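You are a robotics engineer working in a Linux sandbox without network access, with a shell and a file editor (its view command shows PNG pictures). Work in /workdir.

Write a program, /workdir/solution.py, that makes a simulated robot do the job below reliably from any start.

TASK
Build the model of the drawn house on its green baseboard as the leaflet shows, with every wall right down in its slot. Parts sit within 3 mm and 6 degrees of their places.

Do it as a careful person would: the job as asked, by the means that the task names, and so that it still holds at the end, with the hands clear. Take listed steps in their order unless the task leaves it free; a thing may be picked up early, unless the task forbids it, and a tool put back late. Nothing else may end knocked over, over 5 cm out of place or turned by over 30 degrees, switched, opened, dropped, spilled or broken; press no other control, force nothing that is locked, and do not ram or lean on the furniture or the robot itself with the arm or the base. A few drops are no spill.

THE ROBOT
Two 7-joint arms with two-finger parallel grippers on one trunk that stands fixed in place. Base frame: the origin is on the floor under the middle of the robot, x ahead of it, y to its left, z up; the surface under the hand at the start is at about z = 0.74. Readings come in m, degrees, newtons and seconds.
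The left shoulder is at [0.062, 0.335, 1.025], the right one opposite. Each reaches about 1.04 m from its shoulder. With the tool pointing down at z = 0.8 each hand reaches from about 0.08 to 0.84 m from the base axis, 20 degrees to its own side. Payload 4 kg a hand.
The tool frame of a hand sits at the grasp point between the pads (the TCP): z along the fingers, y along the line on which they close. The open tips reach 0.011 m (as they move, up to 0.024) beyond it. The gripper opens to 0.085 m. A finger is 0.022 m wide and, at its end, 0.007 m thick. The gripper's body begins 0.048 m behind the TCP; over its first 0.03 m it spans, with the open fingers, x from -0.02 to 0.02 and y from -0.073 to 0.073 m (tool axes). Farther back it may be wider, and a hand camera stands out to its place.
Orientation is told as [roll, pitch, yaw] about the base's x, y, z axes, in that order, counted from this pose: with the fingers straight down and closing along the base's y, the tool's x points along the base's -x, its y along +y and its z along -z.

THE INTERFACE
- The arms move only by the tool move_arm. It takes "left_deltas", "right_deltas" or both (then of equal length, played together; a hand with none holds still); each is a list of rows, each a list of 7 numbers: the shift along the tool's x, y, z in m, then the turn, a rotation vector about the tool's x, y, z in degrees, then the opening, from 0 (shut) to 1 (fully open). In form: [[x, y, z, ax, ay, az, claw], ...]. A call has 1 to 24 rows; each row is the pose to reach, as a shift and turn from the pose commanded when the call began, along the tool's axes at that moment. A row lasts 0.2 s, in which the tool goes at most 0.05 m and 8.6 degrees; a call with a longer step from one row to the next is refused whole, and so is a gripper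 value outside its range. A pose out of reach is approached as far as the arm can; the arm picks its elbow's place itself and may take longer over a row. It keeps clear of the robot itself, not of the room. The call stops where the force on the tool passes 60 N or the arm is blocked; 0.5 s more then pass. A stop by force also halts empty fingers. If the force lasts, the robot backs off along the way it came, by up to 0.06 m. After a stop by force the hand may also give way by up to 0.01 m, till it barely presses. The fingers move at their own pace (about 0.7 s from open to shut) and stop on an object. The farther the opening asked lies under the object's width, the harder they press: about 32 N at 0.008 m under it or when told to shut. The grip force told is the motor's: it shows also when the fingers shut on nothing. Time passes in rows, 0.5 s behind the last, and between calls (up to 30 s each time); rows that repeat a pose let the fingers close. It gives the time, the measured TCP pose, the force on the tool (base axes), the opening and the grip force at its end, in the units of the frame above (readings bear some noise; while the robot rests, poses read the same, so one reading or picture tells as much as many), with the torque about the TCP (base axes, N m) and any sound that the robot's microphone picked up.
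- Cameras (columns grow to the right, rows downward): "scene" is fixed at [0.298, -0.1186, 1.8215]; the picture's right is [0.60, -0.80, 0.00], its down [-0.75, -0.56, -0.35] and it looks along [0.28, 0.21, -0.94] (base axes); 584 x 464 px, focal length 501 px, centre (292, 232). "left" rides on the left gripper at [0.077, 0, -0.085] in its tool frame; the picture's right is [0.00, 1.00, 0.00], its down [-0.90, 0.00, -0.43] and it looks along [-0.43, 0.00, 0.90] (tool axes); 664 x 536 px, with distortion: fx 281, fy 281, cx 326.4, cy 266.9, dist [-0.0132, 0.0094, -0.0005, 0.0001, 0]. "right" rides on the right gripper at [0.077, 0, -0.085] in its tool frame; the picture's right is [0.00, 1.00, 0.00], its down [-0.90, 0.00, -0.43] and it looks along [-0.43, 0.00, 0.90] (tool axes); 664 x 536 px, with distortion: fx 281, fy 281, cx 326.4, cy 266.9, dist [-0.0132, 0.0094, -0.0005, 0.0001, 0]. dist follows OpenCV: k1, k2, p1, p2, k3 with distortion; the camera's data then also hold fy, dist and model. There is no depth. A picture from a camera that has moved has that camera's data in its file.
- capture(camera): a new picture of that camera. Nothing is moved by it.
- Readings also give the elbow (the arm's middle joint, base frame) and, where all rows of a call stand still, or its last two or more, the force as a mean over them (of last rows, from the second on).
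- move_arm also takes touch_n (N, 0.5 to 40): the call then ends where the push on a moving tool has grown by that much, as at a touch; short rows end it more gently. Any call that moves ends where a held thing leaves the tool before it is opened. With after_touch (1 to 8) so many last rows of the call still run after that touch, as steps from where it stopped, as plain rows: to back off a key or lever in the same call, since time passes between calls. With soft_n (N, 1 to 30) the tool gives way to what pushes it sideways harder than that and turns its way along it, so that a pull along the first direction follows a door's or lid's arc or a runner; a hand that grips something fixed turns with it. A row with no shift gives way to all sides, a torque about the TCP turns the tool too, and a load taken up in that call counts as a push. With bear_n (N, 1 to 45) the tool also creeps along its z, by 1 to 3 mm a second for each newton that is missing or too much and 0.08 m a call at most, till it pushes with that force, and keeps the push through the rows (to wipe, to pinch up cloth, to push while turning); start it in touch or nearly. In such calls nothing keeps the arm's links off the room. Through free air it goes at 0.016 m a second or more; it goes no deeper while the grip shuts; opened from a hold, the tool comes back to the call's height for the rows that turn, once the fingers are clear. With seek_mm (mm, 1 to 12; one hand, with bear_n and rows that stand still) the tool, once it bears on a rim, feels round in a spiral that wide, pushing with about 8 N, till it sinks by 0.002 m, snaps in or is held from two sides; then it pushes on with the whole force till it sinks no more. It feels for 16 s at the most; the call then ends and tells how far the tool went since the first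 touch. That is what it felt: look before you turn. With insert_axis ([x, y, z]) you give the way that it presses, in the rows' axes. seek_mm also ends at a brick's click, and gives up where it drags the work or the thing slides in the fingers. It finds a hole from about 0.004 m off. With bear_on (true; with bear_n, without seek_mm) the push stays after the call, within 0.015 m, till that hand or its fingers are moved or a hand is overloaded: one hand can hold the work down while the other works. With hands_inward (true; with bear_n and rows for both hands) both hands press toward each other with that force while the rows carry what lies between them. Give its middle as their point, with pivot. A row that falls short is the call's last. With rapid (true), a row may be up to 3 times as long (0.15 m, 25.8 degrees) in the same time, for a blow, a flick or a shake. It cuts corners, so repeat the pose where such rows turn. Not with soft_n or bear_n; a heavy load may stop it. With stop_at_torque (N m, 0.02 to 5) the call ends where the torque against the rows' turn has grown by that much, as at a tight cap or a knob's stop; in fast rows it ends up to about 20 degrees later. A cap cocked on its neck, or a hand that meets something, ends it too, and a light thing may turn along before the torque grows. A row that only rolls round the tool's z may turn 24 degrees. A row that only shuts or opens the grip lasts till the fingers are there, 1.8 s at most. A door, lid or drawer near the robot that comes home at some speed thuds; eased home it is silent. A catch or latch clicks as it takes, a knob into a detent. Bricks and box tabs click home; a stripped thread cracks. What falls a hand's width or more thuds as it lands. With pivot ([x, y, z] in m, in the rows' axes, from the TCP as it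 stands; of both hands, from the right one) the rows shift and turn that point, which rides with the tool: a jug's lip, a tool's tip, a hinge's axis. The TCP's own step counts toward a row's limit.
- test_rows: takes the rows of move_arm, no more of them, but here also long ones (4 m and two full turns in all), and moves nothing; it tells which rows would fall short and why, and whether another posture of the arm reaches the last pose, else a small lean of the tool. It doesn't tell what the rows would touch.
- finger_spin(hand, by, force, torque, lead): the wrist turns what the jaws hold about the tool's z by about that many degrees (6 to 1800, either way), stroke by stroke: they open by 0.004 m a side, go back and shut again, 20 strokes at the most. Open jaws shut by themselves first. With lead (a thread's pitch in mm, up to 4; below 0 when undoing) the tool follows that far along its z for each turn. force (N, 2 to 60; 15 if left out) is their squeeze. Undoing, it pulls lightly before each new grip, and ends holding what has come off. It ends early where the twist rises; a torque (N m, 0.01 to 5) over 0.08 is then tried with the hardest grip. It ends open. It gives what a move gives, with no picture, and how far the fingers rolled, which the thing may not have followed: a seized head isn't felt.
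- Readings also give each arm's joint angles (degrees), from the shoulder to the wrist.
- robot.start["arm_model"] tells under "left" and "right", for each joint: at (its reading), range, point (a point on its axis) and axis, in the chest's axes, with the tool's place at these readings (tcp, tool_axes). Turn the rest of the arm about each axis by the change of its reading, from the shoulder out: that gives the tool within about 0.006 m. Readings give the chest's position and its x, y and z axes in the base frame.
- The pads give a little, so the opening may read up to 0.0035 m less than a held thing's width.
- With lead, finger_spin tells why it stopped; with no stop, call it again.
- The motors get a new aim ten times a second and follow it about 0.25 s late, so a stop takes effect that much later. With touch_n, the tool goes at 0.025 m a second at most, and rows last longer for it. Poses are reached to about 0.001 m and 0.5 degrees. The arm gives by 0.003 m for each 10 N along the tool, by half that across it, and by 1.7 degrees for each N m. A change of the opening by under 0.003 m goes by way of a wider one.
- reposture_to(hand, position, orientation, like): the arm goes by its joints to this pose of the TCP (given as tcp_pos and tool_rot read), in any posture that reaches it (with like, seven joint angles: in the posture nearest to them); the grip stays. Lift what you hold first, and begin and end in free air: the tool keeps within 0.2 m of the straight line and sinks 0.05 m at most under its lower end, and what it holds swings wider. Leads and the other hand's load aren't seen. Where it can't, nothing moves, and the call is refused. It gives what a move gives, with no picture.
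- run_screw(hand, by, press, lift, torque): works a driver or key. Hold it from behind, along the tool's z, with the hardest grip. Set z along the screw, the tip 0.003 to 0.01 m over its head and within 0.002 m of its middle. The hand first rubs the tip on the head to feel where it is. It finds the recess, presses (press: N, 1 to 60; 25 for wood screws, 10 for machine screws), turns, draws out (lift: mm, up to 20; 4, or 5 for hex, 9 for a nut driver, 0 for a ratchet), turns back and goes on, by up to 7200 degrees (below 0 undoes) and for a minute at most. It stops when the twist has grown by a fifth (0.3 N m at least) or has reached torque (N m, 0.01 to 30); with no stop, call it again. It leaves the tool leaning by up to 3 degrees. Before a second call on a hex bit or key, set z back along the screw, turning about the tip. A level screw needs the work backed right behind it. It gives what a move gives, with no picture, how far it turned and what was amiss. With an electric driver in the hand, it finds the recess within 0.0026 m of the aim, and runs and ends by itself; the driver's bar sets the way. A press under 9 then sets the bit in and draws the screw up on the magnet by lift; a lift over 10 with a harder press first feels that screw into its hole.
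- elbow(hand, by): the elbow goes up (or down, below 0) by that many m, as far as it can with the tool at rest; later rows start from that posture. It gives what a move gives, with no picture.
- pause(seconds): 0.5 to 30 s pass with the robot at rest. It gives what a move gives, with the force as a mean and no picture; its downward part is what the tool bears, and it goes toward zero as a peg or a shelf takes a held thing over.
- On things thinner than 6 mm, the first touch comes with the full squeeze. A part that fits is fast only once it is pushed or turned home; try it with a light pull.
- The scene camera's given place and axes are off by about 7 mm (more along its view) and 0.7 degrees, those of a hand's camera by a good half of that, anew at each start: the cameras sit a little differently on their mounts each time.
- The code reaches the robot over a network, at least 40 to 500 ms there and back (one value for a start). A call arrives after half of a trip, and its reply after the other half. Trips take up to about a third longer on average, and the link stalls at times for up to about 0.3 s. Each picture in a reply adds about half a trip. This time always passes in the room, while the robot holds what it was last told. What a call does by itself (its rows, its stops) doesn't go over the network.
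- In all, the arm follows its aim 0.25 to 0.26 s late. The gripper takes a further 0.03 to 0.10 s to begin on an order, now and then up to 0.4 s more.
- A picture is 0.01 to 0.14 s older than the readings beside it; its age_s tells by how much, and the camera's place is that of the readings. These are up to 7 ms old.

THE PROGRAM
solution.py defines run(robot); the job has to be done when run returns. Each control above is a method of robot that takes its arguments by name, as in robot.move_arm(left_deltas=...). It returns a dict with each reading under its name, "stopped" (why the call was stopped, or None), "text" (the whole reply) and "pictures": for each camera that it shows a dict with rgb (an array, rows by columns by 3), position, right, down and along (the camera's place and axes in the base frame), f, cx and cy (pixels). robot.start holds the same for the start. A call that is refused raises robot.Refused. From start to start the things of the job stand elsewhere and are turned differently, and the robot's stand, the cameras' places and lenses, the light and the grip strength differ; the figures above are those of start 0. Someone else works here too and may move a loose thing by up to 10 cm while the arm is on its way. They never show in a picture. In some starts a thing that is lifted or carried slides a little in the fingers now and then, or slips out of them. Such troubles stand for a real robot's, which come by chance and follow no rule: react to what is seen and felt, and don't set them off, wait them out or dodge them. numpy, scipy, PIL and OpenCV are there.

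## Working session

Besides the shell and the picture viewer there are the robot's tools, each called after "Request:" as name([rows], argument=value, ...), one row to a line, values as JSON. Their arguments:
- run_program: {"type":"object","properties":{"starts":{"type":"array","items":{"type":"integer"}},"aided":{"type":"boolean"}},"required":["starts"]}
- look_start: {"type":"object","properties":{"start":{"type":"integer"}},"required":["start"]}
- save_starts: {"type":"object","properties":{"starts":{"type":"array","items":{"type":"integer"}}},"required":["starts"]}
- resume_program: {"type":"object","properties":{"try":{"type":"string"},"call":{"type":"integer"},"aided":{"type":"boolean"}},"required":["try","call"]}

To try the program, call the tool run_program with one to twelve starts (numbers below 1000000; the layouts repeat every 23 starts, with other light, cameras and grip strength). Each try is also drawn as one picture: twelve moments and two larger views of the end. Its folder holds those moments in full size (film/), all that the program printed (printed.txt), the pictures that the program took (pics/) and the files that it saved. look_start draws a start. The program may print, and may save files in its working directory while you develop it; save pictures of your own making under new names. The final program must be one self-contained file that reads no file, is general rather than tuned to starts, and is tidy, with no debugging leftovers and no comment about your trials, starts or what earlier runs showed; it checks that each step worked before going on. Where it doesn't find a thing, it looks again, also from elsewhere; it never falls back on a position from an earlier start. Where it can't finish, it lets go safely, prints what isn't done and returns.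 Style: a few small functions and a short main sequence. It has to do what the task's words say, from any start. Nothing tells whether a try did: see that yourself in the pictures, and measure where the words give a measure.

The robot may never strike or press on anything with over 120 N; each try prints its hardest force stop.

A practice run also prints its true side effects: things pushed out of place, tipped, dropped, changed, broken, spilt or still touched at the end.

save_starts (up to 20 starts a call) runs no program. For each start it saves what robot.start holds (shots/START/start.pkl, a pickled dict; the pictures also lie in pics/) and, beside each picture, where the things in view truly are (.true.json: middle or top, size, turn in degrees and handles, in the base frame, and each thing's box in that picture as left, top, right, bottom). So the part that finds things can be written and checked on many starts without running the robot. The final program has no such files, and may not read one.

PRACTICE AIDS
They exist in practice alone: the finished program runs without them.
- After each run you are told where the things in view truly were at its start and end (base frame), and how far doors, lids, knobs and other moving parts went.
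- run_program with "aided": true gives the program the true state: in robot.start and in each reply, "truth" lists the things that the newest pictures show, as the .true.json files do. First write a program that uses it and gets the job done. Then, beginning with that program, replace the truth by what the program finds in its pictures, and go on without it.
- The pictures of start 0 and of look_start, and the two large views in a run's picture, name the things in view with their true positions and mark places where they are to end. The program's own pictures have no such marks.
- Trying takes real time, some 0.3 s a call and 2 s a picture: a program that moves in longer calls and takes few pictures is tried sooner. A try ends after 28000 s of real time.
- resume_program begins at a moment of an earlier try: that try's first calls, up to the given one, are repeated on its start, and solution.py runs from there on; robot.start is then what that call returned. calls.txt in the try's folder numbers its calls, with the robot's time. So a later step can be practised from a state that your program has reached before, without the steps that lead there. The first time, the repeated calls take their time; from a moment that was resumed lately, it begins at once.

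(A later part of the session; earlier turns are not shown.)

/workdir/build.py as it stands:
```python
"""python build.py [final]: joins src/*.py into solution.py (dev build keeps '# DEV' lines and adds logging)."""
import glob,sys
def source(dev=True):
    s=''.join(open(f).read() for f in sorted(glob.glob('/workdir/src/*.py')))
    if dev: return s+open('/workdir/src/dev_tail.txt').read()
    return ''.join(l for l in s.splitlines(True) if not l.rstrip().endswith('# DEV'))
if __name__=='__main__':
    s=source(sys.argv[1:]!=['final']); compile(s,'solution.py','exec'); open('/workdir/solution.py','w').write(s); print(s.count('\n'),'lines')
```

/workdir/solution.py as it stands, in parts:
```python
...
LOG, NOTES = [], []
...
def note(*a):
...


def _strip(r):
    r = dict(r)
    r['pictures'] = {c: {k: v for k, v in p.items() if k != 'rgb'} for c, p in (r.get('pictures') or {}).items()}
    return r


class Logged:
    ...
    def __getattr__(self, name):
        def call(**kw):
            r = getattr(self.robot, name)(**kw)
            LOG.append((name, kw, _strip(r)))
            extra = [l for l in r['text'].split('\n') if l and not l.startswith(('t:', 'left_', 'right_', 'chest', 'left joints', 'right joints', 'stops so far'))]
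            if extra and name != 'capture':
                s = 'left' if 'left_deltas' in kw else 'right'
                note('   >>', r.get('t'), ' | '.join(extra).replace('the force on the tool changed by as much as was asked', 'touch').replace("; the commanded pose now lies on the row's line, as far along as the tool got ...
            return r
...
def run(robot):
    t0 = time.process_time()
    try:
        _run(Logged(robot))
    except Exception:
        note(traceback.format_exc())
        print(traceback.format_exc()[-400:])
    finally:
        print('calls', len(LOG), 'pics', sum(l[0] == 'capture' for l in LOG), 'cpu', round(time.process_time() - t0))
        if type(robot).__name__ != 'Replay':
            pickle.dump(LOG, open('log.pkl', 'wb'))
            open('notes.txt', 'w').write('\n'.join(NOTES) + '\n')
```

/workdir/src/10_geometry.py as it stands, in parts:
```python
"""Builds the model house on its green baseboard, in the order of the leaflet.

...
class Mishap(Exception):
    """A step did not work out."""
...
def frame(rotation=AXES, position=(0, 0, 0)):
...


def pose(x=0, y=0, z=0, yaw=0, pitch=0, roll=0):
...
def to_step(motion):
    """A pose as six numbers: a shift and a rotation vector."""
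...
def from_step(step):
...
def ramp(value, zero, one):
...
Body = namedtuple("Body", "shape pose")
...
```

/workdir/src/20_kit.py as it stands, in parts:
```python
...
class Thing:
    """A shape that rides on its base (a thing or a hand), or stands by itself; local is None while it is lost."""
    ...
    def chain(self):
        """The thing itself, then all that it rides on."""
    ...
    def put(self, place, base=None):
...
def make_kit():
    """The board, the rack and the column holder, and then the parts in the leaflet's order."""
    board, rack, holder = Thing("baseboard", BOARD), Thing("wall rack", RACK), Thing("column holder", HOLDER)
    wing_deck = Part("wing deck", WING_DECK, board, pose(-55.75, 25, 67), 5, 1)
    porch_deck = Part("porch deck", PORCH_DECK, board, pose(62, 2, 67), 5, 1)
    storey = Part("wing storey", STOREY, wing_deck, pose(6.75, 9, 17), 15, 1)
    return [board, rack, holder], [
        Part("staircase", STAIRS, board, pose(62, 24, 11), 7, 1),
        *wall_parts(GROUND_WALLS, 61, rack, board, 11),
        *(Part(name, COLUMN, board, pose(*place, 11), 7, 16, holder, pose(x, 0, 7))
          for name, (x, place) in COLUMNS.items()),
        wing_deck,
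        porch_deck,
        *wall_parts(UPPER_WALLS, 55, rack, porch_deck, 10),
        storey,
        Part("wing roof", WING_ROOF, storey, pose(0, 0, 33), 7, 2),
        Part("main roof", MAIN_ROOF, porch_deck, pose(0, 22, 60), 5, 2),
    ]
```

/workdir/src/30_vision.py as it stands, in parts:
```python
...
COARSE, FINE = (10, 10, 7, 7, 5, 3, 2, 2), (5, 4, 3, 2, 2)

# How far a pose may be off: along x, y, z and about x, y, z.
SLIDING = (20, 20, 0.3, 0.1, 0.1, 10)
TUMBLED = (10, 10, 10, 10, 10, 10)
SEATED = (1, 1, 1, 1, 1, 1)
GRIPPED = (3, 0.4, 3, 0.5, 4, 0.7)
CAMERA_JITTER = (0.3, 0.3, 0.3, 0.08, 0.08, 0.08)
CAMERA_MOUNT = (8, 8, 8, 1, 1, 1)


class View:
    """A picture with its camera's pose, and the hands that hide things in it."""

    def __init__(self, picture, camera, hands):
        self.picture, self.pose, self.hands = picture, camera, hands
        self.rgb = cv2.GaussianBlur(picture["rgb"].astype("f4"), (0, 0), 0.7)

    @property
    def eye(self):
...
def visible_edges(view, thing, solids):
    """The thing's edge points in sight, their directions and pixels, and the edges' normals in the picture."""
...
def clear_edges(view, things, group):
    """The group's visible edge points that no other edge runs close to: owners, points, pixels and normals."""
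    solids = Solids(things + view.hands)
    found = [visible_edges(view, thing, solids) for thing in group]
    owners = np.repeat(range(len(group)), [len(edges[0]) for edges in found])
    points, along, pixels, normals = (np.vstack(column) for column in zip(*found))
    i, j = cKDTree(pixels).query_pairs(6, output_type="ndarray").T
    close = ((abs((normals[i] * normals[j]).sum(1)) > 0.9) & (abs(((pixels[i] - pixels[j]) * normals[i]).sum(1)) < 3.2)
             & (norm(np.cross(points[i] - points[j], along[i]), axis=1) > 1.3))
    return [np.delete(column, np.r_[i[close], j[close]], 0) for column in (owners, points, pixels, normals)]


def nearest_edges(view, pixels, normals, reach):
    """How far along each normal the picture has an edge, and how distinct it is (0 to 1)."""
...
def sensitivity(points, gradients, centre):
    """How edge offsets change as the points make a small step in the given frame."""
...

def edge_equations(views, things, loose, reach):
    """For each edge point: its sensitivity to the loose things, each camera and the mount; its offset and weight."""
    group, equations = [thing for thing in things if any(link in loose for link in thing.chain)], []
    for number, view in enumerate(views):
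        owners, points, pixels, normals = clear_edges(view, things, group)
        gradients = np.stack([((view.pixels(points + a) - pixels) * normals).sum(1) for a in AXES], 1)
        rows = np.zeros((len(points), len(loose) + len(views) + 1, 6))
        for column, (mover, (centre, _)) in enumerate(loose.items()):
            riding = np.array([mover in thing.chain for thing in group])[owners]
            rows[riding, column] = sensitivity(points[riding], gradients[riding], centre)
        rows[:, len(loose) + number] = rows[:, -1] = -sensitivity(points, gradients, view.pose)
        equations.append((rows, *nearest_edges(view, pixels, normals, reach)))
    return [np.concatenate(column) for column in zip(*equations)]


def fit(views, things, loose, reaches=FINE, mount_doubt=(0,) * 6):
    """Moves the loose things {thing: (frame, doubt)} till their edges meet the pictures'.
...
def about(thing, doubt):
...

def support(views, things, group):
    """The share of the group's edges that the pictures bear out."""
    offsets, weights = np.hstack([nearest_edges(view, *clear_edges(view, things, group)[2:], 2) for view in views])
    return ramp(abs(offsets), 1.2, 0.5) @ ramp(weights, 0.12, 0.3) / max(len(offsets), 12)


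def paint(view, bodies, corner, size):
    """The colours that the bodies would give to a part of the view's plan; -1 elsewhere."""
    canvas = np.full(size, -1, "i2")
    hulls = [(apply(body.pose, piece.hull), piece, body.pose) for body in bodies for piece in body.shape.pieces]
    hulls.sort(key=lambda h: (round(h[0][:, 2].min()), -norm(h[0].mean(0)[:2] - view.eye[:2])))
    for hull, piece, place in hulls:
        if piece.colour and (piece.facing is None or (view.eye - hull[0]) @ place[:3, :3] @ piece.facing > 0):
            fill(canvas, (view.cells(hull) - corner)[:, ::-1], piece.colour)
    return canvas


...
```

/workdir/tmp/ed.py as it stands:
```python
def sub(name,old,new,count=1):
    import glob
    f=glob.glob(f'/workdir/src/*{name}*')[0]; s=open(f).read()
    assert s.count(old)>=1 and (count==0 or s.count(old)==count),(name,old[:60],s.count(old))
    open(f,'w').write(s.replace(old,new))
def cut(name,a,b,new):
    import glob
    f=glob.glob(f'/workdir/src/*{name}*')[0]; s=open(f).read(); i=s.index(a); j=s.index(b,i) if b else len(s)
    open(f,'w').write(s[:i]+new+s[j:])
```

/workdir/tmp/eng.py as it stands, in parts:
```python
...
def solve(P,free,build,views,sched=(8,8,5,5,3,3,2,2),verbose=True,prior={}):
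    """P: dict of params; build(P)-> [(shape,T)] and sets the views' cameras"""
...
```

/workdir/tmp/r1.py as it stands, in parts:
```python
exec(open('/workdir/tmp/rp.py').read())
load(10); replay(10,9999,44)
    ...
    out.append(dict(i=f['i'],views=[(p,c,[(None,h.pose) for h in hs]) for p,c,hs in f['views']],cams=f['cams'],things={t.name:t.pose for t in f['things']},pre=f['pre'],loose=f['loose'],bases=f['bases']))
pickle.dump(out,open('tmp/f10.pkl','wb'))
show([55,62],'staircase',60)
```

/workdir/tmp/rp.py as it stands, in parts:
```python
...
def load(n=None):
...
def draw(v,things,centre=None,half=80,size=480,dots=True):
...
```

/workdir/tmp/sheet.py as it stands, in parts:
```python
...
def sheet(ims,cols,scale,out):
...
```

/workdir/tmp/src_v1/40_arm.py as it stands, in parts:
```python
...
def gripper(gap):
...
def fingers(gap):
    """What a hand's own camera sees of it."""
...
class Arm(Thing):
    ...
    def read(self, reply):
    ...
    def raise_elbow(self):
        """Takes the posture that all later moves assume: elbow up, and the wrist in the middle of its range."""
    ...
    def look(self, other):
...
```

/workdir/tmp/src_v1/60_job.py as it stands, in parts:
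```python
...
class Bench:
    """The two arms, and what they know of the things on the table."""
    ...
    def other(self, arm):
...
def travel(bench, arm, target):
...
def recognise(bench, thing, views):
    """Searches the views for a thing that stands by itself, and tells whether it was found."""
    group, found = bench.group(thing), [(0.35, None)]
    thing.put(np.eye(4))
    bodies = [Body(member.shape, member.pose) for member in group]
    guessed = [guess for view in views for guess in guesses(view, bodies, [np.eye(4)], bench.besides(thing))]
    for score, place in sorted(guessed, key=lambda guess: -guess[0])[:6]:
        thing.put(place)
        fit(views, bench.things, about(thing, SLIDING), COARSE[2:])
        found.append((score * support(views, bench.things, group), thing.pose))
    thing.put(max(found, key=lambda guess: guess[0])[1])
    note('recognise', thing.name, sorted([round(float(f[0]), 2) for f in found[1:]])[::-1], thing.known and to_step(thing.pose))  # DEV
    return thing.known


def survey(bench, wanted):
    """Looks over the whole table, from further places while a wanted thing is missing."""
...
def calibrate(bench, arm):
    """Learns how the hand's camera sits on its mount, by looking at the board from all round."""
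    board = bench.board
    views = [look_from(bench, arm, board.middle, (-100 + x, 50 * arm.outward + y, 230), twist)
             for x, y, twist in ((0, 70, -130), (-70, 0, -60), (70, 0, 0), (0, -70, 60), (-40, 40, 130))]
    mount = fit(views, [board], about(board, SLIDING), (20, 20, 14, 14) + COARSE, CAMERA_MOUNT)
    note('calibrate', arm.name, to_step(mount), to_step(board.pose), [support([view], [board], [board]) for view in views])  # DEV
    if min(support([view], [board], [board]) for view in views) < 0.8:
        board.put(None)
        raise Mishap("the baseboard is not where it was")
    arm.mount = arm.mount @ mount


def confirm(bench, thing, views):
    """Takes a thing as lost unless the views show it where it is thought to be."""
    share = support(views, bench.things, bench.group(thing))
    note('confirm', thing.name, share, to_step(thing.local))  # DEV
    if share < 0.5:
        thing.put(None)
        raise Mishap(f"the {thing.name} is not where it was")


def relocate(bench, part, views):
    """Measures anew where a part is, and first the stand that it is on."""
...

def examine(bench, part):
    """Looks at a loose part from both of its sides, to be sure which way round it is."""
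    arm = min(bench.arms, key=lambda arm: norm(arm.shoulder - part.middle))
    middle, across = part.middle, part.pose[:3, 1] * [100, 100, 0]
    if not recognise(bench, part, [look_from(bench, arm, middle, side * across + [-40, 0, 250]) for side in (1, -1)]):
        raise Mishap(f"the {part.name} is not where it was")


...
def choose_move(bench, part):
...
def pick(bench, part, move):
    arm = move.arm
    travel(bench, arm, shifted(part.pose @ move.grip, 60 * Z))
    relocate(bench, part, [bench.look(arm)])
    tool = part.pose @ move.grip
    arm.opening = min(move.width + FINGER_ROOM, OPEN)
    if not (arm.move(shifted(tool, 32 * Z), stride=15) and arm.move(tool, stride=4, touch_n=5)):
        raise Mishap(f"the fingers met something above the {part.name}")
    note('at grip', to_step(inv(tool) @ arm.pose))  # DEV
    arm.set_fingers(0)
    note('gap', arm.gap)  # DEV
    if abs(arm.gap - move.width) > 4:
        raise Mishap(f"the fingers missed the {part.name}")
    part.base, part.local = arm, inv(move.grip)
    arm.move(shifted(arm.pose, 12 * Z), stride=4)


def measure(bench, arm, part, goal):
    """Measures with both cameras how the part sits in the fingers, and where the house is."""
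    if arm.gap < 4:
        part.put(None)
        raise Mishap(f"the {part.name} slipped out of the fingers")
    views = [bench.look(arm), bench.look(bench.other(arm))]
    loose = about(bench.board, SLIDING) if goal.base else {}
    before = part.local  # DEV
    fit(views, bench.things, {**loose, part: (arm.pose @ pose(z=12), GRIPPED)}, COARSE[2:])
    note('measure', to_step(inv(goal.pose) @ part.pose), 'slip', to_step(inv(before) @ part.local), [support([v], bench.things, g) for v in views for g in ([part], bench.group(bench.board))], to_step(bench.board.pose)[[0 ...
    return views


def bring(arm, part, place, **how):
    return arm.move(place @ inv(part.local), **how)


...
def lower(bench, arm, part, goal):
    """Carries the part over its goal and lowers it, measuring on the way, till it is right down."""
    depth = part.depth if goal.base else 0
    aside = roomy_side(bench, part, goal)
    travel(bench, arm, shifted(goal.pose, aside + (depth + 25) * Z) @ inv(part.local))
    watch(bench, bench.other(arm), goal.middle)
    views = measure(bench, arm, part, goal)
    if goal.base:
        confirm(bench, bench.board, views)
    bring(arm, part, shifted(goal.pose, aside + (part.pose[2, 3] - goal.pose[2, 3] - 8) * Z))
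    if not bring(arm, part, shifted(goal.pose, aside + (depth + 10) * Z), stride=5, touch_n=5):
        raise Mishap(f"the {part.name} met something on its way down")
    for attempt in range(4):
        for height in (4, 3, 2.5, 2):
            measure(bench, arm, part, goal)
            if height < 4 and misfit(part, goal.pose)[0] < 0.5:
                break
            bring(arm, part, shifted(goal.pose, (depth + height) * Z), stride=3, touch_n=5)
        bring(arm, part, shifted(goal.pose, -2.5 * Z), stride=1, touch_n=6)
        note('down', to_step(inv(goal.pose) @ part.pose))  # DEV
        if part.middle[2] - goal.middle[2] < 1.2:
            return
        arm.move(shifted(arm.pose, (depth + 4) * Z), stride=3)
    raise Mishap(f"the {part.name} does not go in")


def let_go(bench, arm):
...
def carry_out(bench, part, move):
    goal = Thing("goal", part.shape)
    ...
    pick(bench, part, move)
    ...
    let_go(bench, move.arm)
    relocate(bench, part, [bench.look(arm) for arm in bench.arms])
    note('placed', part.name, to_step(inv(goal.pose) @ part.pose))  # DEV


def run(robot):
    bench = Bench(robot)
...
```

View /workdir/tmp/a.png

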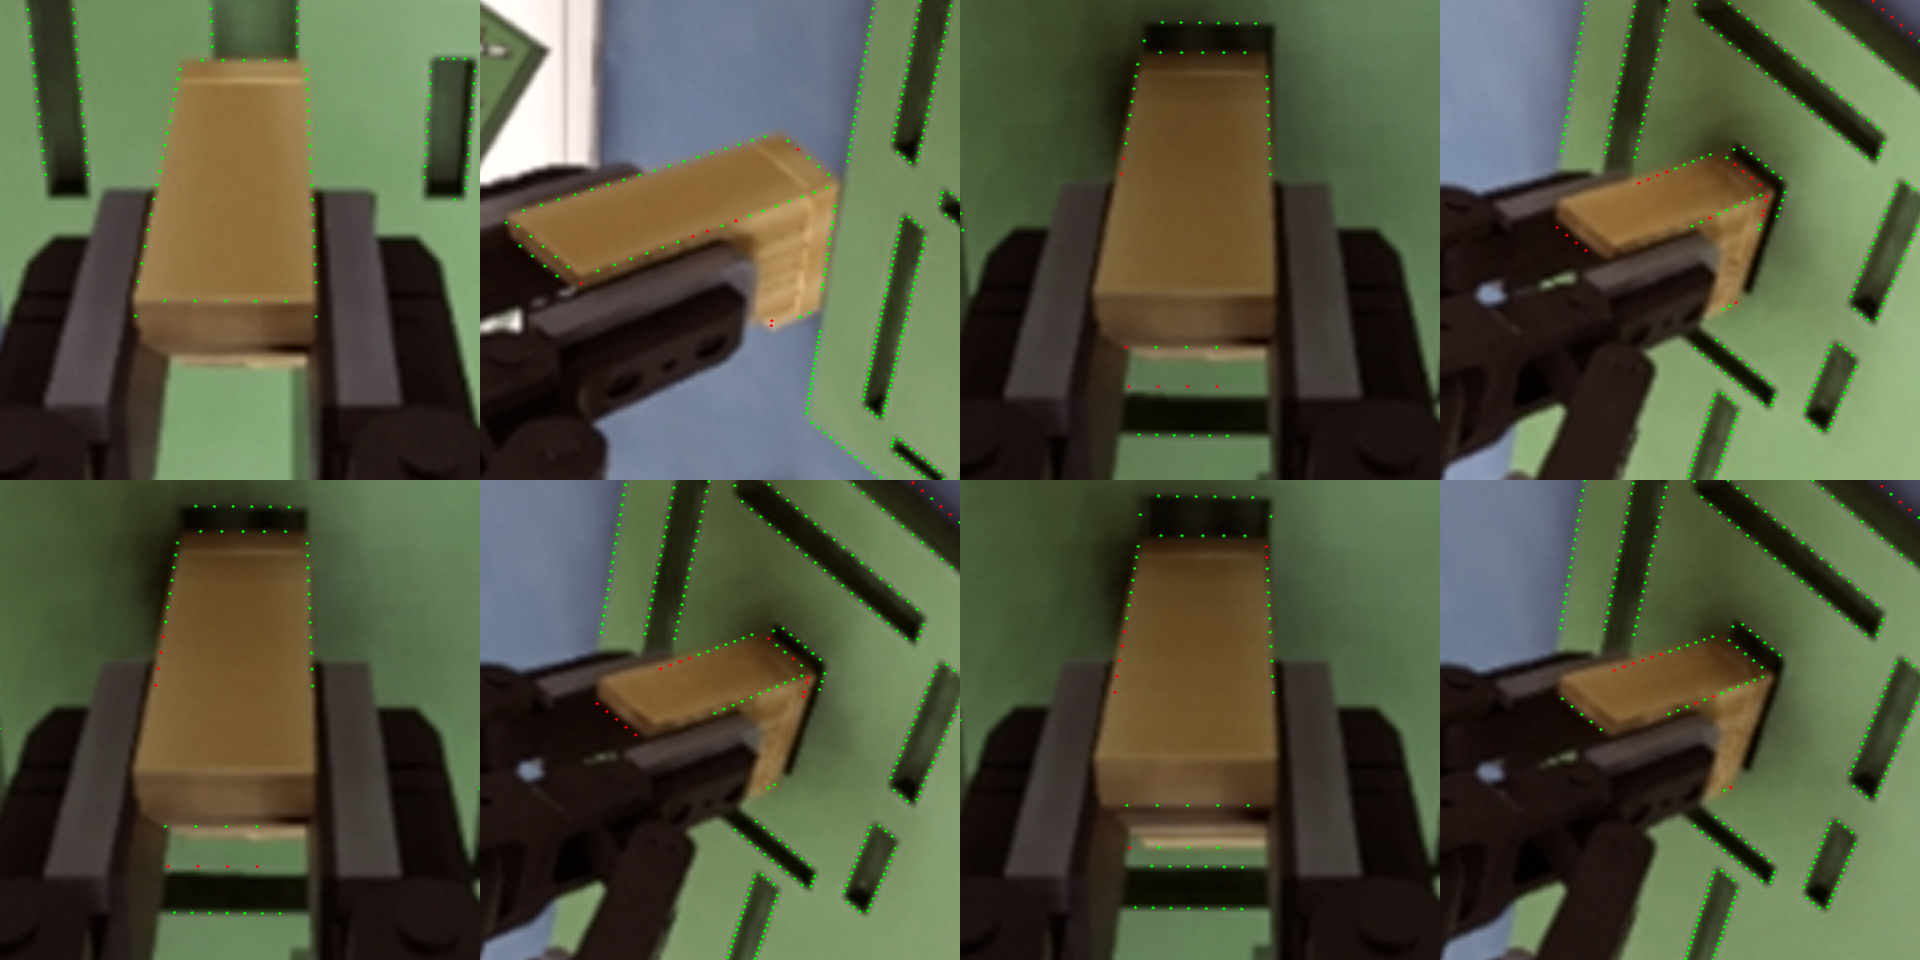

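```bash
cd /workdir && cat > tmp/r2.py <<'E'
exec(open('/workdir/tmp/rp.py').read()); load()
F=pickle.load(open('tmp/f10.pkl','rb'))
st,pa=make_kit(); N={t.name:t for t in st+pa}
first=[f for f in F if f['i']==55][0]; nominal=inv(first['views'][0][2][0][1])@first['pre']['staircase']
ims=[]
for f in F:
    if f['i']<55: continue
    things=[Thing(n,N[n].shape,None,p) for n,p in f['things'].items()]; T={t.name:t for t in things}
    views=[View(p,c,[Body(fingers(g),hs[0][1]),Body(gripper(g2),hs[1][1])]) for (p,_,hs),c,(g,g2) in zip(f['views'],f['cams'],((16,85),(85,16)))]
    hand=views[0].hands[0].pose; s=T['staircase']; s.put(hand@nominal); t0=time.time()
    fit(views,things,about(T['baseboard'],SLIDING)); cams=[v.pose for v in views]
    print('jit',[to_step(inv(a)@b) for a,b in zip(f['cams'],cams)])
    res=[]; c=hand@pose(z=12)
    for st in [np.zeros(6)]+[k*np.eye(6)[i]*GRIPPED for i in(0,2,4) for k in(-1,1)]:
        s.put(c@from_step(st)@inv(c)@hand@nominal)
        for v,p in zip(views,cams): v.pose=p
        fit(views,things,{s:(c,GRIPPED)},FINE)
        res.append((support(views,things,[s]),s.pose,[v.pose for v in views]))
    res.sort(key=lambda r:-r[0])
    for r in res[:7:3]: print(f['i'],round(r[0],2),to_step(inv(hand@nominal)@r[1]),'goal',to_step(inv(T['baseboard'].pose@pose(62,24,11))@r[1]),round(time.time()-t0,2))
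    s.put(res[0][1])
    for v,p in zip(views,res[0][2]): v.pose=p
    if f['i'] in(55,62,68,76): ims+=[draw(v,things,s.middle,60) for v in views]
sheet(ims,4,1,'tmp/a.png')
E
python tmp/r2.py | head -40
```

```text
jit [array([-0.1 ,  0.04, -0.02, -0.02, -0.02,  0.  ]), array([ 0.07,  0.07, -0.05, -0.02,  0.02, -0.  ])]
55 0.95 [ 2.09 -0.   -1.26 -0.21 -0.48 -0.14] goal [ 0.94 -0.06 79.73 -0.43 -0.55 -0.48] 0.16
55 0.94 [ 2.13 -0.01 -1.12 -0.22 -0.43 -0.13] goal [ 0.98 -0.07 79.87 -0.44 -0.5  -0.47] 0.16
55 0.63 [ 1.35  0.09 -0.51  0.02 -4.17  0.13] goal [ 0.2   0.04 80.47 -0.21 -4.24 -0.2 ] 0.17
jit [array([-0.06, -0.04,  0.06, -0.  , -0.01, -0.  ]), array([ 0.02,  0.07, -0.04, -0.01,  0.01,  0.  ])]
59 0.92 [ 2.36 -0.08 -1.16 -0.21 -0.62 -0.07] goal [-2.45  0.87 15.66  0.12  2.87 -0.  ] 0.15
59 0.91 [ 2.51 -0.11 -0.84 -0.21 -0.53 -0.04] goal [-2.29  0.83 15.97  0.12  2.96  0.03] 0.15
59 0.76 [ 3.69 -0.02 -0.83 -0.12 -6.07 -0.22] goal [-1.11  0.93 15.91  0.21 -2.57 -0.17] 0.15
jit [array([-0.04, -0.01,  0.08,  0.  , -0.01, -0.  ]), array([ 0.02,  0.05, -0.07, -0.01,  0.01,  0.  ])]
62 0.94 [ 2.41 -0.13 -1.28 -0.2  -0.59 -0.03] goal [-1.92  0.41  9.73  0.36  1.61  0.49] 0.14
62 0.78 [ 3.5  -0.02 -1.53 -0.08 -6.57 -0.14] goal [-0.84  0.53  9.43  0.5  -4.36  0.35] 0.14
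62 0.76 [ 3.86 -0.1  -0.51 -0.13 -6.17 -0.14] goal [-0.44  0.45 10.43  0.45 -3.96  0.35] 0.14
jit [array([-0.04, -0.07,  0.03, -0.  , -0.01,  0.  ]), array([-0.01,  0.09, -0.03, -0.02,  0.01, -0.01])]
65 0.92 [ 2.41 -0.07 -1.1  -0.18 -0.61 -0.05] goal [-1.25 -0.54  9.87 -0.08  2.44  0.42] 0.14
65 0.81 [ 3.9  -0.05 -0.58 -0.12 -6.18 -0.18] goal [ 0.26 -0.51 10.31 -0.   -3.13  0.28] 0.15
65 0.79 [ 4.31 -0.14  0.48 -0.18 -5.81 -0.22] goal [ 0.73 -0.6  11.34 -0.06 -2.76  0.24] 0.15
jit [array([-0.05, -0.06,  0.04, -0.  , -0.02,  0.  ]), array([ 0.  ,  0.09, -0.02, -0.02,  0.01, -0.01])]
68 0.93 [ 2.41 -0.1  -1.2  -0.22 -0.64 -0.07] goal [-1.31 -0.42  9.92 -0.11  2.39  0.41] 0.14
68 0.81 [ 4.05 -0.08 -0.35 -0.12 -6.18 -0.26] goal [ 0.38 -0.39 10.68  0.01 -3.15  0.22] 0.15
68 0.74 [ 2.54 -0.02 -0.46 -0.04 -4.91 -0.  ] goal [-1.14 -0.34 10.65  0.09 -1.88  0.47] 0.15
jit [array([-0.08, -0.02,  0.06, -0.  , -0.02, -0.  ]), array([ 0.04,  0.07, -0.05, -0.02,  0.01, -0.01])]
73 0.94 [ 1.07  0.05 -1.07  0.04  1.78  0.03] goal [-2.41  0.29 18.67  0.45  4.68  0.64] 0.15
73 0.81 [ 2.61 -0.06  0.09 -0.03 -2.85 -0.11] goal [-0.81  0.19 19.76  0.4   0.05  0.49] 0.15
73 0.56 [ 1.1   0.18 -1.06  0.06 -3.98  0.02] goal [-2.39  0.42 18.69  0.5  -1.07  0.61] 0.15
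jit [array([-0.05, -0.04,  0.12,  0.01, -0.02,  0.  ]), array([ 0.02,  0.06, -0.07, -0.01,  0.01, -0.01])]
76 0.92 [ 1.17  0.01 -1.    0.01  1.73  0.07] goal [-4.1   0.02  9.78  0.4   4.65  0.7 ] 0.14
76 0.81 [ 2.58 -0.05 -0.07 -0.04 -2.93 -0.18] goal [-2.64 -0.03 10.64  0.36 -0.    0.43] 0.14
76 0.72 [ 3.22 -0.07  0.41 -0.07 -4.9  -0.15] goal [-1.98 -0.05 11.08  0.35 -1.97  0.46] 0.14
jit [array([-0.08, -0.07,  0.08,  0.01, -0.02, -0.01]), array([ 0.02,  0.1 , -0.05, -0.02,  0.  , -0.01])]
80 0.93 [ 1.19  0.02 -1.06  0.01  1.75  0.04] goal [-4.25 -0.13 17.71  0.41  4.82  1.17] 0.15
80 0.8 [ 2.37  0.03 -0.72  0.09 -3.12 -0.14] goal [-3.05 -0.09 17.99  0.54 -0.05  0.98] 0.15
80 0.62 [ 2.25 -0.04  0.48 -0.01 -3.99  0.08] goal [-3.1  -0.17 19.18  0.45 -0.93  1.19] 0.15
jit [array([-0.03, -0.07,  0.05, -0.  , -0.01, -0.  ]), array([-0.02,  0.09, -0.04, -0.02,  0.  , -0.01])]
83 0.96 [ 1.22 -0.07 -0.67 -0.05  1.82  0.05] goal [-3.74  0.86 11.07  0.7   5.09  1.22] 0.16
83 0.8 [ 2.59 -0.08 -0.13 -0.08 -2.97 -0.05] goal [-2.35  0.87 11.53  0.71  0.3   1.08] 0.16
83 0.71 [ 3.15 -0.14  0.71 -0.13 -4.   -0.01] goal [-1.74  0.81 12.33  0.67 -0.73  1.11] 0.16
jit [array([-0.05, -0.07,  0.07,  0.  , -0.01,  0.  ]), array([-0.01,  0.09, -0.05, -0.02,  0.01, -0.01])]
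86 0.9 [ 1.43 -0.01 -0.44  0.01  1.82  0.09] goal [-3.81 -0.71 10.25  0.09  5.39  0.72] 0.16
86 0.83 [ 2.65 -0.01  0.17 -0.02 -2.8  -0.23] goal [-2.55 -0.69 10.79  0.08  0.76  0.4 ] 0.16
86 0.74 [ 3.04  0.01 -0.04 -0.02 -4.82 -0.24] goal [-2.18 -0.66 10.55  0.09 -1.25  0.4 ] 0.16
```

View /workdir/tmp/a.png

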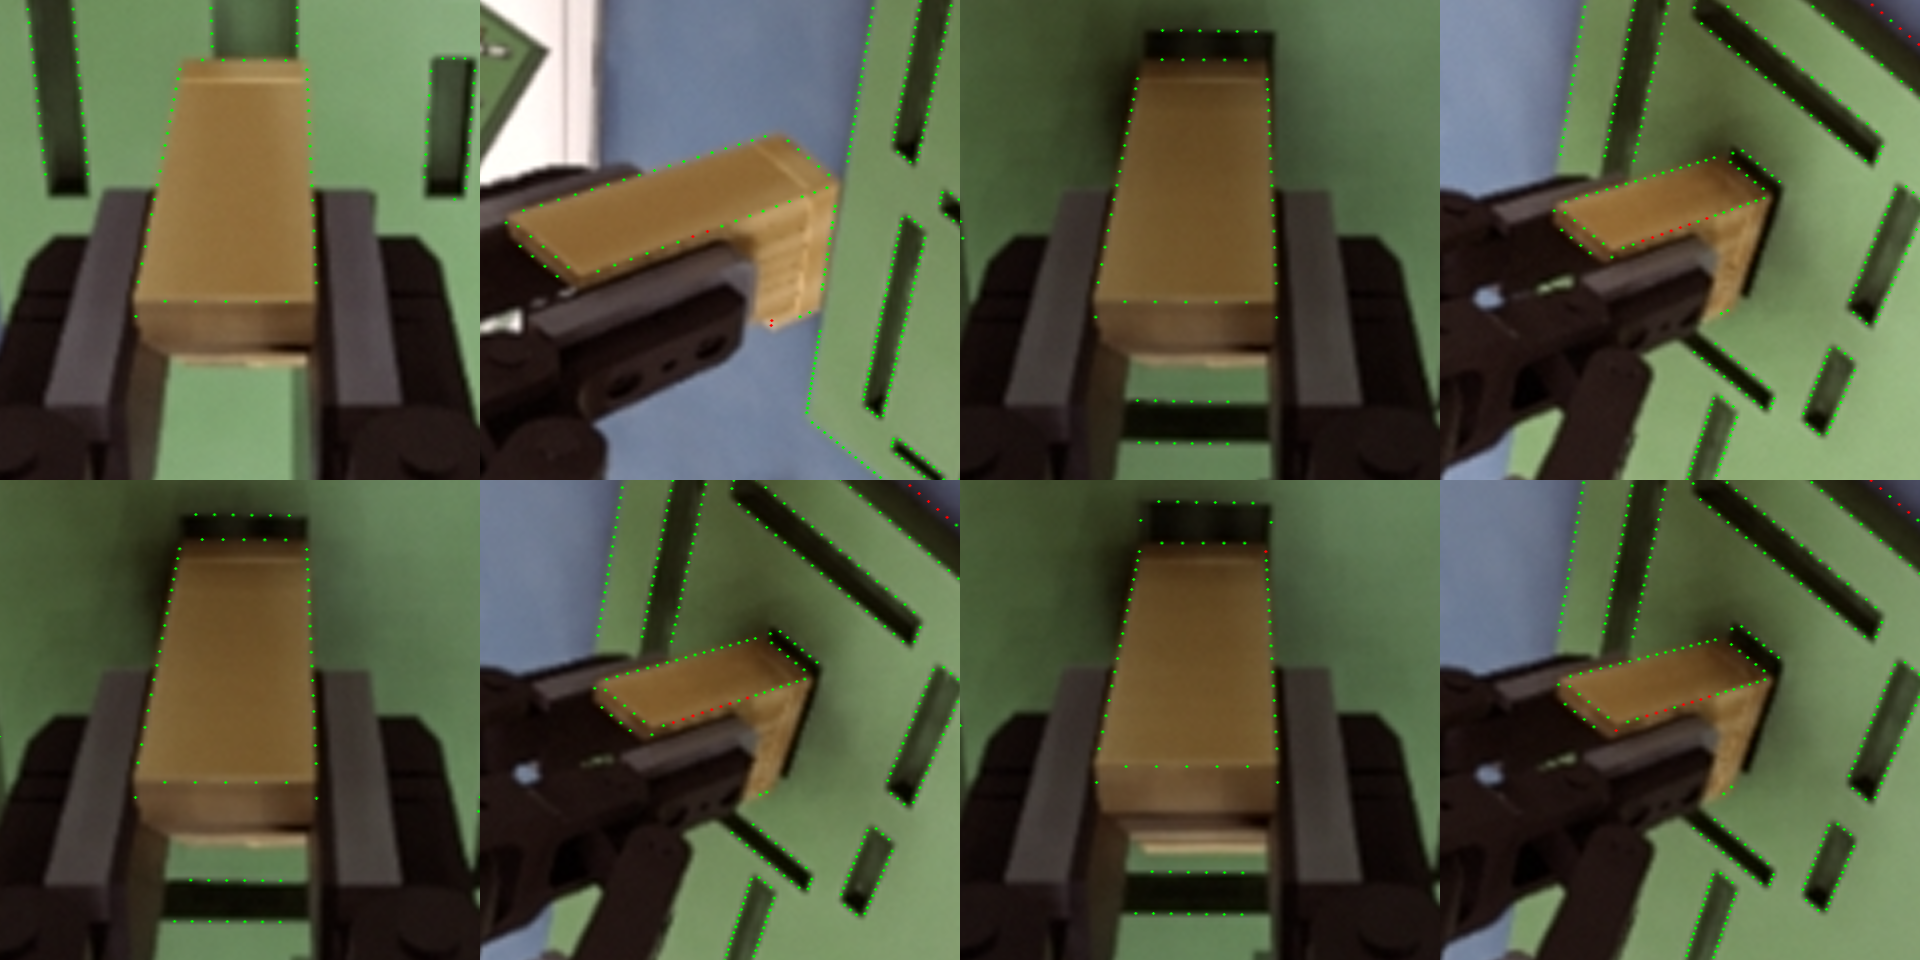

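```bash
cd /workdir && cat > tmp/e1.py <<'E'
import sys; sys.path.insert(0,'/workdir/tmp')
from ed import *
cut('vision','# How far a pose may be off','class View:','''# How far a pose may be off: along x, y, z and about x, y, z.
SLIDING = (4, 4, 0.3, 0.1, 0.1, 3)
TUMBLED = (5, 5, 5, 8, 8, 8)
SEATED = (1, 1, 1, 1, 1, 1)
GRIPPED = (3, 0.4, 3, 0.5, 4, 0.7)
CAMERA_JITTER = (0.3, 0.3, 0.3, 0.08, 0.08, 0.08)
CAMERA_MOUNT = (8, 8, 8, 1, 1, 1)
FIRM = (0, 0, 0, 0, 0, 0)
NUDGES = np.vstack([FIRM, np.random.default_rng(0).normal(size=(60, 6))])


''')
cut('vision','def edge_equations(','def support(','''def riders(thing, things):
    return [other for other in things if thing in other.chain]


def edge_equations(views, things, thing, centre, reach):
    """For each edge point: its sensitivity to the thing, each camera and the mount; its offset and its weight."""
    equations = []
    for number, view in enumerate(views):
        points, pixels, normals = clear_edges(view, things, riders(thing, things))
        gradients = np.stack([((view.pixels(points + a) - pixels) * normals).sum(1) for a in AXES], 1)
        rows = np.zeros((len(points), len(views) + 2, 6))
        rows[:, 0] = sensitivity(points, gradients, centre)
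        rows[:, number + 1] = rows[:, -1] = -sensitivity(points, gradients, view.pose)
        equations.append((rows, *nearest_edges(view, pixels, normals, reach)))
    return [np.concatenate(column) for column in zip(*equations)]


def fit(views, things, thing, doubt, reaches=FINE, centre=None, nudge=FIRM, jitter=FIRM, mount=FIRM):
    """Moves a thing, and the cameras if they are in doubt too, till its edges meet the pictures'.

    Returns how far the thing went, in units of its doubt, and the correction of the cameras' mount.
    """
    centre = frame(position=thing.middle) if centre is None else centre
    doubts, place, cameras = np.array([doubt, *[jitter] * len(views), mount]), thing.pose, [v.pose for v in views]
    steps = np.r_[nudge, np.zeros(doubts.size - 6)]
    for reach in (*reaches, None):
        motions = [from_step(step) for step in steps.reshape(-1, 6) * doubts]
        thing.put(centre @ motions[0] @ inv(centre) @ place, thing.base)
        for view, camera, motion in zip(views, cameras, motions[1:]):
            view.pose = camera @ motions[-1] @ motion
        if not reach:
            return norm(steps[:6]), motions[-1]
        rows, offsets, weights = edge_equations(views, things, thing, centre, reach)
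        rows = (rows * doubts).reshape(-1, doubts.size)
        offsets = offsets + rows @ steps
        for scale in (0.6, 0.4, 0.3, 0.2, 0.2, 0.2):
            weighted = rows.T * weights / (1 + ((offsets - rows @ steps) / (scale * reach)) ** 2)
            steps = np.linalg.solve(weighted @ rows + np.eye(doubts.size), weighted @ offsets)


''')
cut('vision','def support(','def paint(','''def support(views, things, thing):
    """The share of the edges of a thing and its riders that the pictures bear out."""
    group = riders(thing, things)
    offsets, weights = np.hstack([nearest_edges(view, *clear_edges(view, things, group)[1:], 2) for view in views])
    return ramp(abs(offsets), 1.2, 0.5) @ ramp(weights, 0.12, 0.3) / (len(offsets) + 5)


def settle(views, things, thing, doubt, centre=None, nudges=NUDGES[:20]):
    """Fits a thing from several starting poses, keeps the fit that is best borne out, and gives its support."""
    start, fits = thing.local, []
    for nudge in nudges:
        distance, _ = fit(views, things, thing, doubt, FINE if fits else FINE[2:], centre, nudge)
        fits.append((support(views, things, thing) - 0.02 * min(distance, 3), thing.local))
        thing.local = start
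    thing.local = max(fits, key=lambda found: found[0])[1]
    return support(views, things, thing)


''')
sub('vision','''that no other edge runs close to: owners, points, pixels and normals."""''','''that no other edge runs close to, their pixels and their normals."""''')
sub('vision','''    found = [visible_edges(view, thing, solids) for thing in group]
    owners = np.repeat(range(len(group)), [len(edges[0]) for edges in found])
    points, along, pixels, normals = (np.vstack(column) for column in zip(*found))
''','''    points, along, pixels, normals = map(np.vstack, zip(*(visible_edges(view, thing, solids) for thing in group)))
''')
sub('vision','for column in (owners, points, pixels, normals)]','for column in (points, pixels, normals)]')
sub('job','''        fit(views, bench.things, about(thing, SLIDING), COARSE[2:])
        found.append((score * support(views, bench.things, group), thing.pose))''','''        fit(views, bench.things, thing, SLIDING, COARSE[2:])
        found.append((score * support(views, bench.things, thing), thing.pose))''')
sub('job','mount = fit(views, [board], about(board, SLIDING), (20, 20, 14, 14) + COARSE, CAMERA_MOUNT)','_, mount = fit(views, [board], board, SLIDING, (20, 20, 14, 14) + COARSE, jitter=CAMERA_JITTER, mount=CAMERA_MOUNT)')
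sub('job','support([view], [board], [board])','support([view], [board], board)',0)
cut('job','def confirm(','def examine(','''def relocate(bench, thing, views):
    """Measures anew where a thing is, and takes it as lost if the views do not show it there."""
    if thing in bench.stands:
        fit(views, bench.things, thing, SLIDING, COARSE, jitter=CAMERA_JITTER)
        share = support(views, bench.things, thing)
    else:
        share = settle(views, bench.things, thing, SEATED if thing.base else SLIDING)
    snap(bench, views, 'relocate', thing, share, to_step(thing.local))  # DEV
    if share < 0.45:
        thing.put(None)
        raise Mishap(f"the {thing.name} is not where it was")


''')
sub('job','''    relocate(bench, part, [bench.look(arm)])
''','''    views = [bench.look(arm)]
    for thing in part.chain[::-1]:
        relocate(bench, thing, views)
''')
cut('job','    loose = about(bench.board','def bring(','''    if goal.base:
        relocate(bench, bench.board, views)
    before = part.local  # DEV
    share = settle(views, bench.things, part, GRIPPED, arm.pose @ pose(z=12))
    snap(bench, views, 'measure', part, share, to_step(inv(goal.pose) @ part.pose), 'slip', to_step(inv(before) @ part.local), 'gap', arm.gap)  # DEV


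''')
sub('job','''    views = measure(bench, arm, part, goal)
    if goal.base:
        confirm(bench, bench.board, views)
''','''    measure(bench, arm, part, goal)
''')
cut('job','def run(robot)',None,'''def install(bench, part):
    while part.base is not part.seat:
        if bench.lost:
            survey(bench, bench.lost)
        if not part.base:
            examine(bench, part)
        carry_out(bench, part, choose_move(bench, part))


def run(robot):
    bench = Bench(robot)
    for arm in bench.arms:
        arm.raise_elbow()
    survey(bench, [bench.board])
    for arm in bench.arms:
        calibrate(bench, arm)
    for part in bench.parts:
        for attempt in range(3):
            try:
                install(bench, part)
                break
            except Mishap as mishap:
                note('MISHAP', mishap)
                print(mishap)
                if part.base in bench.arms or attempt == 2:
                    raise
                for arm in bench.arms:
                    let_go(bench, arm)
    for arm in bench.arms:
        travel(bench, arm, arm.rest)
''')
s=open('/workdir/src/dev_tail.txt').read()
s=s.replace('''def _strip(r):''','''SNAPS = []


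def snap(bench, views, what, thing, *a):
    note(what, thing.name, *a)
    SNAPS.append(dict(i=len(LOG) - 1, what=what, name=thing.name,
                      views=[(v.picture['call'], v.pose, [(h.shape.gap, h.pose) for h in v.hands]) for v in views],
                      things={t.name: (t.pose, t.base and t.base.name) for t in bench.things}))


for _g in range(0, 88):
    gripper(_g).gap = fingers(_g).gap = _g


def _strip(r):''')
s=s.replace("""            LOG.append((name, kw, _strip(r)))
""","""            LOG.append((name, kw, _strip(r)))
            for p in (r.get('pictures') or {}).values():
                p['call'] = len(LOG) - 1
""")
s=s.replace("pickle.dump(LOG, open('log.pkl', 'wb'))","pickle.dump(LOG, open('log.pkl', 'wb'))\n            pickle.dump(SNAPS, open('snaps.pkl', 'wb'))")
open('/workdir/src/dev_tail.txt','w').write(s)
E
python tmp/e1.py; python build.py; (time python tmp/p1.py "range(0,23,2)" > tmp/p1a.txt) 2>&1 & (python tmp/p1.py "range(1,23,2)" > tmp/p1b.txt); wait; cat tmp/p1a.txt tmp/p1b.txt | sort -n
```

```text
1128 lines

real	0m12.335s
user	0m12.283s
sys	0m0.355s
 0 s:L16/8(0) tgw:L8/8(1) spw:L70/8(2) adw:L8/0(0) aww:L8/0(1) lpw:L8/23(1) wew:L8/0(0) www:L8/0(0) wbw:L8/0(0) lc:L15/0(0) rc:L15/0(0) wd:R14/45(6) pd:L24/8(1) lgw:L8/8(0) suw:L70/8(2) lbw:L8/0(0) luw:L8/30(2) ws:L52/30(6) wr:L16/8(1) mr:R24/15(1) 1 s
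 1 s:R16/8(0) tgw:L8/15(2) spw:L8/15(1) adw:L8/0(0) aww:L8/0(1) lpw:L8/23(2) wew:L8/0(0) www:L8/0(0) wbw:L8/8(0) lc:L15/0(0) rc:L15/0(0) wd:R14/22(4) pd:R24/8(0) lgw:L8/15(1) suw:L8/8(0) lbw:L8/0(0) luw:L8/30(2) ws:R52/30(4) wr:R36/23(3) mr:R24/8(0) 1 s
 2 s:R16/15(1) tgw:L8/15(2) spw:L8/8(1) adw:L8/15(1) aww:L8/0(2) lpw:L8/45(7) wew:L8/8(0) www:L8/0(0) wbw:L8/23(3) lc:L15/0(0) rc:R15/0(0) wd:R56/22(5) pd:R24/23(2) lgw:L8/22(1) suw:L8/15(1) lbw:L8/15(1) luw:L8/45(8) ws:R52/38(8) wr:R16/38(7) mr:? 0 s
 3 s:L16/0(0) tgw:L8/0(1) spw:L8/0(0) adw:L8/0(0) aww:L8/0(1) lpw:L8/0(0) wew:L8/0(0) www:L8/0(0) wbw:L8/0(0) lc:L15/0(0) rc:R15/0(0) wd:R14/8(2) pd:R24/0(0) lgw:L8/0(0) suw:L8/0(0) lbw:L8/0(0) luw:L8/8(0) ws:R52/8(2) wr:R16/15(1) mr:R24/0(0) 0 s
 4 s:R16/0(0) tgw:R8/0(2) spw:L8/8(0) adw:R8/8(1) aww:L8/0(1) lpw:L8/23(2) wew:L8/0(0) www:L8/0(0) wbw:L8/0(0) lc:R15/0(0) rc:R15/0(0) wd:R14/0(1) pd:R24/0(0) lgw:R8/15(1) suw:L8/8(0) lbw:L8/8(1) luw:L8/23(2) ws:R52/0(1) wr:R16/0(0) mr:R24/0(0) 0 s
 5 s:L16/30(3) tgw:L8/15(2) spw:L70/8(2) adw:L8/0(0) aww:L8/0(1) lpw:L8/30(4) wew:L8/0(0) www:L8/0(0) wbw:L8/15(1) lc:L15/0(0) rc:L15/0(0) wd:R56/30(4) pd:R24/15(1) lgw:L8/15(1) suw:L70/15(3) lbw:L8/8(0) luw:L8/38(5) ws:R52/30(5) wr:R16/38(4) mr:R24/15(1) 1 s
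 6 s:R16/0(0) tgw:L8/15(2) spw:L8/8(0) adw:L8/8(1) aww:L8/0(1) lpw:L8/30(3) wew:L8/0(0) www:L8/0(0) wbw:L8/15(1) lc:R15/0(0) rc:R15/0(0) wd:R14/22(2) pd:R24/0(1) lgw:L8/22(2) suw:L8/8(0) lbw:L8/8(0) luw:L8/38(3) ws:R52/23(2) wr:R16/23(2) mr:R24/8(0) 0 s
 7 s:L16/30(3) tgw:L8/23(3) spw:L70/22(3) adw:L8/23(2) aww:L8/8(3) lpw:L8/45(7) wew:L8/8(0) www:L8/8(0) wbw:L8/30(3) lc:L15/0(0) rc:L15/8(0) wd:R56/30(4) pd:L24/30(3) lgw:L8/30(2) suw:L8/15(4) lbw:L8/23(1) luw:L8/45(8) ws:R52/0L52/22(8) wr:L36/30(5) mr:R24/22(1) 1 s
 8 s:R16/0(0) tgw:R8/8(1) spw:R70/38(7) adw:R8/22(3) aww:R8/0(1) lpw:R8/38(8) wew:L8/15(1) www:R8/15(2) wbw:L8/52(13) lc:R15/0(0) rc:R15/0(0) wd:R14/30(3) pd:R24/8(1) lgw:R70/30(5) suw:L70/8R8/8(8) lbw:R8/22(3) luw:FAIL ws:R52/30(4) wr:R36/15(1) mr:R24/8(0) 1 s
 9 s:R16/22(1) tgw:R8/8(2) spw:L70/30(5) adw:L8/22(3) aww:R8/0(1) lpw:R8/38(5) wew:L8/8(0) www:L8/15(1) wbw:L8/38(5) lc:R15/0(0) rc:R15/0(0) wd:R14/22(2) pd:R24/0(0) lgw:L8/30(3) suw:L70/8L8/22(9) lbw:L8/30(2) luw:L8/22R8/23(9) ws:R52/23(3) wr:R36/15(1) mr:R24/8(0) 1 s
10 s:R16/8(0) tgw:R8/15(2) spw:L70/15R8/7(8) adw:L8/38(4) aww:R8/8(3) lpw:R8/45(9) wew:L8/15(1) www:L8/30(3) wbw:L8/0R8/38(12) lc:R15/0(0) rc:R15/0(0) wd:R56/15(3) pd:R24/15(1) lgw:R70/45(8) suw:L70/15R8/15(8) lbw:L8/38(4) luw:L8/8R8/38(14) ws:R52/30(5) wr:R36/15(2) mr:R24/8(0) 1 s
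11 s:R16/0(0) tgw:R8/0(1) spw:L8/8(1) adw:R8/8(1) aww:R8/0(1) lpw:R8/23(2) wew:L8/0(0) www:L8/0(0) wbw:L8/15(1) lc:R15/0(0) rc:R15/0(0) wd:R14/0(1) pd:R24/0(0) lgw:R8/15(1) suw:L8/15(1) lbw:L8/15(1) luw:L8/38(4) ws:R52/0(1) wr:R16/0(0) mr:R24/0(0) 0 s
12 s:L16/0L16/22(7) tgw:L8/23(2) spw:L70/15(3) adw:L8/15(1) aww:L8/8(2) lpw:L8/45(5) wew:L8/8(0) www:L8/8(0) wbw:L8/23(2) lc:L15/0(0) rc:L15/7(0) wd:L14/38(4) pd:L24/30(3) lgw:L8/23(1) suw:L70/23(3) lbw:L8/15(1) luw:L8/45(6) ws:R52/0L52/15(7) wr:R36/38(5) mr:R24/22(2) 1 s
13 s:L16/23(2) tgw:L8/15(2) spw:L70/15(3) adw:L8/8(1) aww:L8/0(1) lpw:L8/38(6) wew:L8/0(0) www:L8/0(0) wbw:L8/23(2) lc:L15/0(0) rc:L15/0(0) wd:R56/30(4) pd:R24/23(2) lgw:L8/23(1) suw:L8/8(3) lbw:L8/15(1) luw:L8/45(6) ws:R52/0L52/15(8) wr:R36/45(5) mr:R24/15(1) 1 s
14 s:R16/15(1) tgw:R8/15(2) spw:L8/8(1) adw:L8/15(1) aww:L8/0(2) lpw:L8/22(2) wew:L8/0(0) www:L8/0(0) wbw:L8/8(0) lc:R15/0(0) rc:R15/0(0) wd:R14/15(1) pd:R24/0(0) lgw:L8/30(3) suw:L8/15(1) lbw:L8/15(1) luw:L8/30(2) ws:R52/15(2) wr:R36/7(1) mr:R24/8(0) 0 s
15 s:R16/0(4) tgw:R8/8(2) spw:L8/8(0) adw:L8/15(1) aww:L8/0(1) lpw:L8/30(2) wew:L8/0(0) www:L8/0(0) wbw:L8/8(0) lc:R15/0(0) rc:R15/0(0) wd:? pd:R24/0(0) lgw:L8/23(2) suw:L8/8(0) lbw:L8/8(1) luw:L8/30(3) ws:R52/8(1) wr:R16/8(0) mr:R24/0(0) 0 s
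16 s:R16/23(4) tgw:R8/22(3) spw:L8/22(2) adw:L8/30(3) aww:R8/8(3) lpw:FAIL wew:L8/8(0) www:L8/23(1) wbw:L8/38(5) lc:R15/0(0) rc:R15/0(0) wd:R56/30(4) pd:R24/23(2) lgw:L8/30(3) suw:L8/22(4) lbw:L8/30(2) luw:FAIL ws:R52/38(8) wr:R36/22(2) mr:R24/23(1) 1 s
17 s:R16/0(0) tgw:L8/15(2) spw:L8/8(1) adw:L8/8(0) aww:L8/0(1) lpw:L8/23(2) wew:L8/0(0) www:L8/0(0) wbw:L8/8(0) lc:L15/0(0) rc:R15/0(0) wd:R14/8(5) pd:R24/0(0) lgw:L8/15(1) suw:L8/15(1) lbw:L8/8(0) luw:L8/30(2) ws:R52/23(2) wr:R16/23(2) mr:R24/0(0) 0 s
18 s:R16/0(0) tgw:R8/8(2) spw:L8/15(1) adw:L8/22(2) aww:R8/0(2) lpw:R8/38(6) wew:L8/8(0) www:L8/15(1) wbw:L8/38(4) lc:R15/0(0) rc:R15/0(0) wd:R14/22(2) pd:R24/0(0) lgw:L8/30(3) suw:L8/15(1) lbw:L8/23(2) luw:L8/0R8/23(7) ws:R52/23(3) wr:R36/15(1) mr:R24/8(0) 0 s
19 s:L16/23(1) tgw:L8/15(2) spw:L70/15(3) adw:L8/8(0) aww:L8/0(1) lpw:L8/38(5) wew:L8/0(0) www:L8/0(0) wbw:L8/23(2) lc:L15/0(0) rc:L15/0(0) wd:? pd:R24/38(5) lgw:L8/15(5) suw:L70/22(3) lbw:L8/8(1) luw:L8/38(9) ws:R52/0L52/15(7) wr:R36/38(5) mr:? 1 s
20 s:R16/8(0) tgw:R8/8(1) spw:L8/30(4) adw:R8/23(3) aww:R8/0(1) lpw:FAIL wew:L8/15(1) www:L8/23(1) wbw:L8/38(4) lc:R15/0(0) rc:R15/0(0) wd:R56/15(3) pd:R24/8(1) lgw:R70/30(5) suw:L8/30(4) lbw:R8/22(2) luw:FAIL ws:R52/30(5) wr:R36/15(1) mr:R24/8(0) 1 s
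21 s:R16/0(0) tgw:L8/8(2) spw:L8/0(0) adw:L8/0(0) aww:L8/0(1) lpw:L8/8(0) wew:L8/0(0) www:L8/0(0) wbw:L8/0(0) lc:L15/0(0) rc:R15/0(0) wd:R14/23(3) pd:R24/0(0) lgw:L8/15(1) suw:L8/0(0) lbw:L8/0(0) luw:L8/15(1) ws:R52/23(3) wr:R36/8(2) mr:R24/8(0) 0 s
22 s:R16/8(1) tgw:R8/8(2) spw:L8/15(1) adw:L8/23(2) aww:R8/0(2) lpw:L8/30(3) wew:L8/0(0) www:L8/0(0) wbw:L8/15(1) lc:R15/0(0) rc:R15/0(0) wd:R14/30(5) pd:R24/15(2) lgw:L8/38(4) suw:L8/15(1) lbw:L8/15(2) luw:L8/38(3) ws:R52/30(6) wr:R36/15(1) mr:R24/8(0) 0 s
```

```bash
cd /workdir && python - <<'E'
import sys; sys.path.insert(0,'/workdir/tmp')
from ed import *
sub('job','''    relocate(bench, part, [bench.look(arm) for arm in bench.arms])
''','''    views = [bench.look(arm) for arm in bench.arms]
    for thing in dict.fromkeys([part.chain[-1], part]):
        relocate(bench, thing, views)
''')
E
python build.py
```

```text
1130 lines
```

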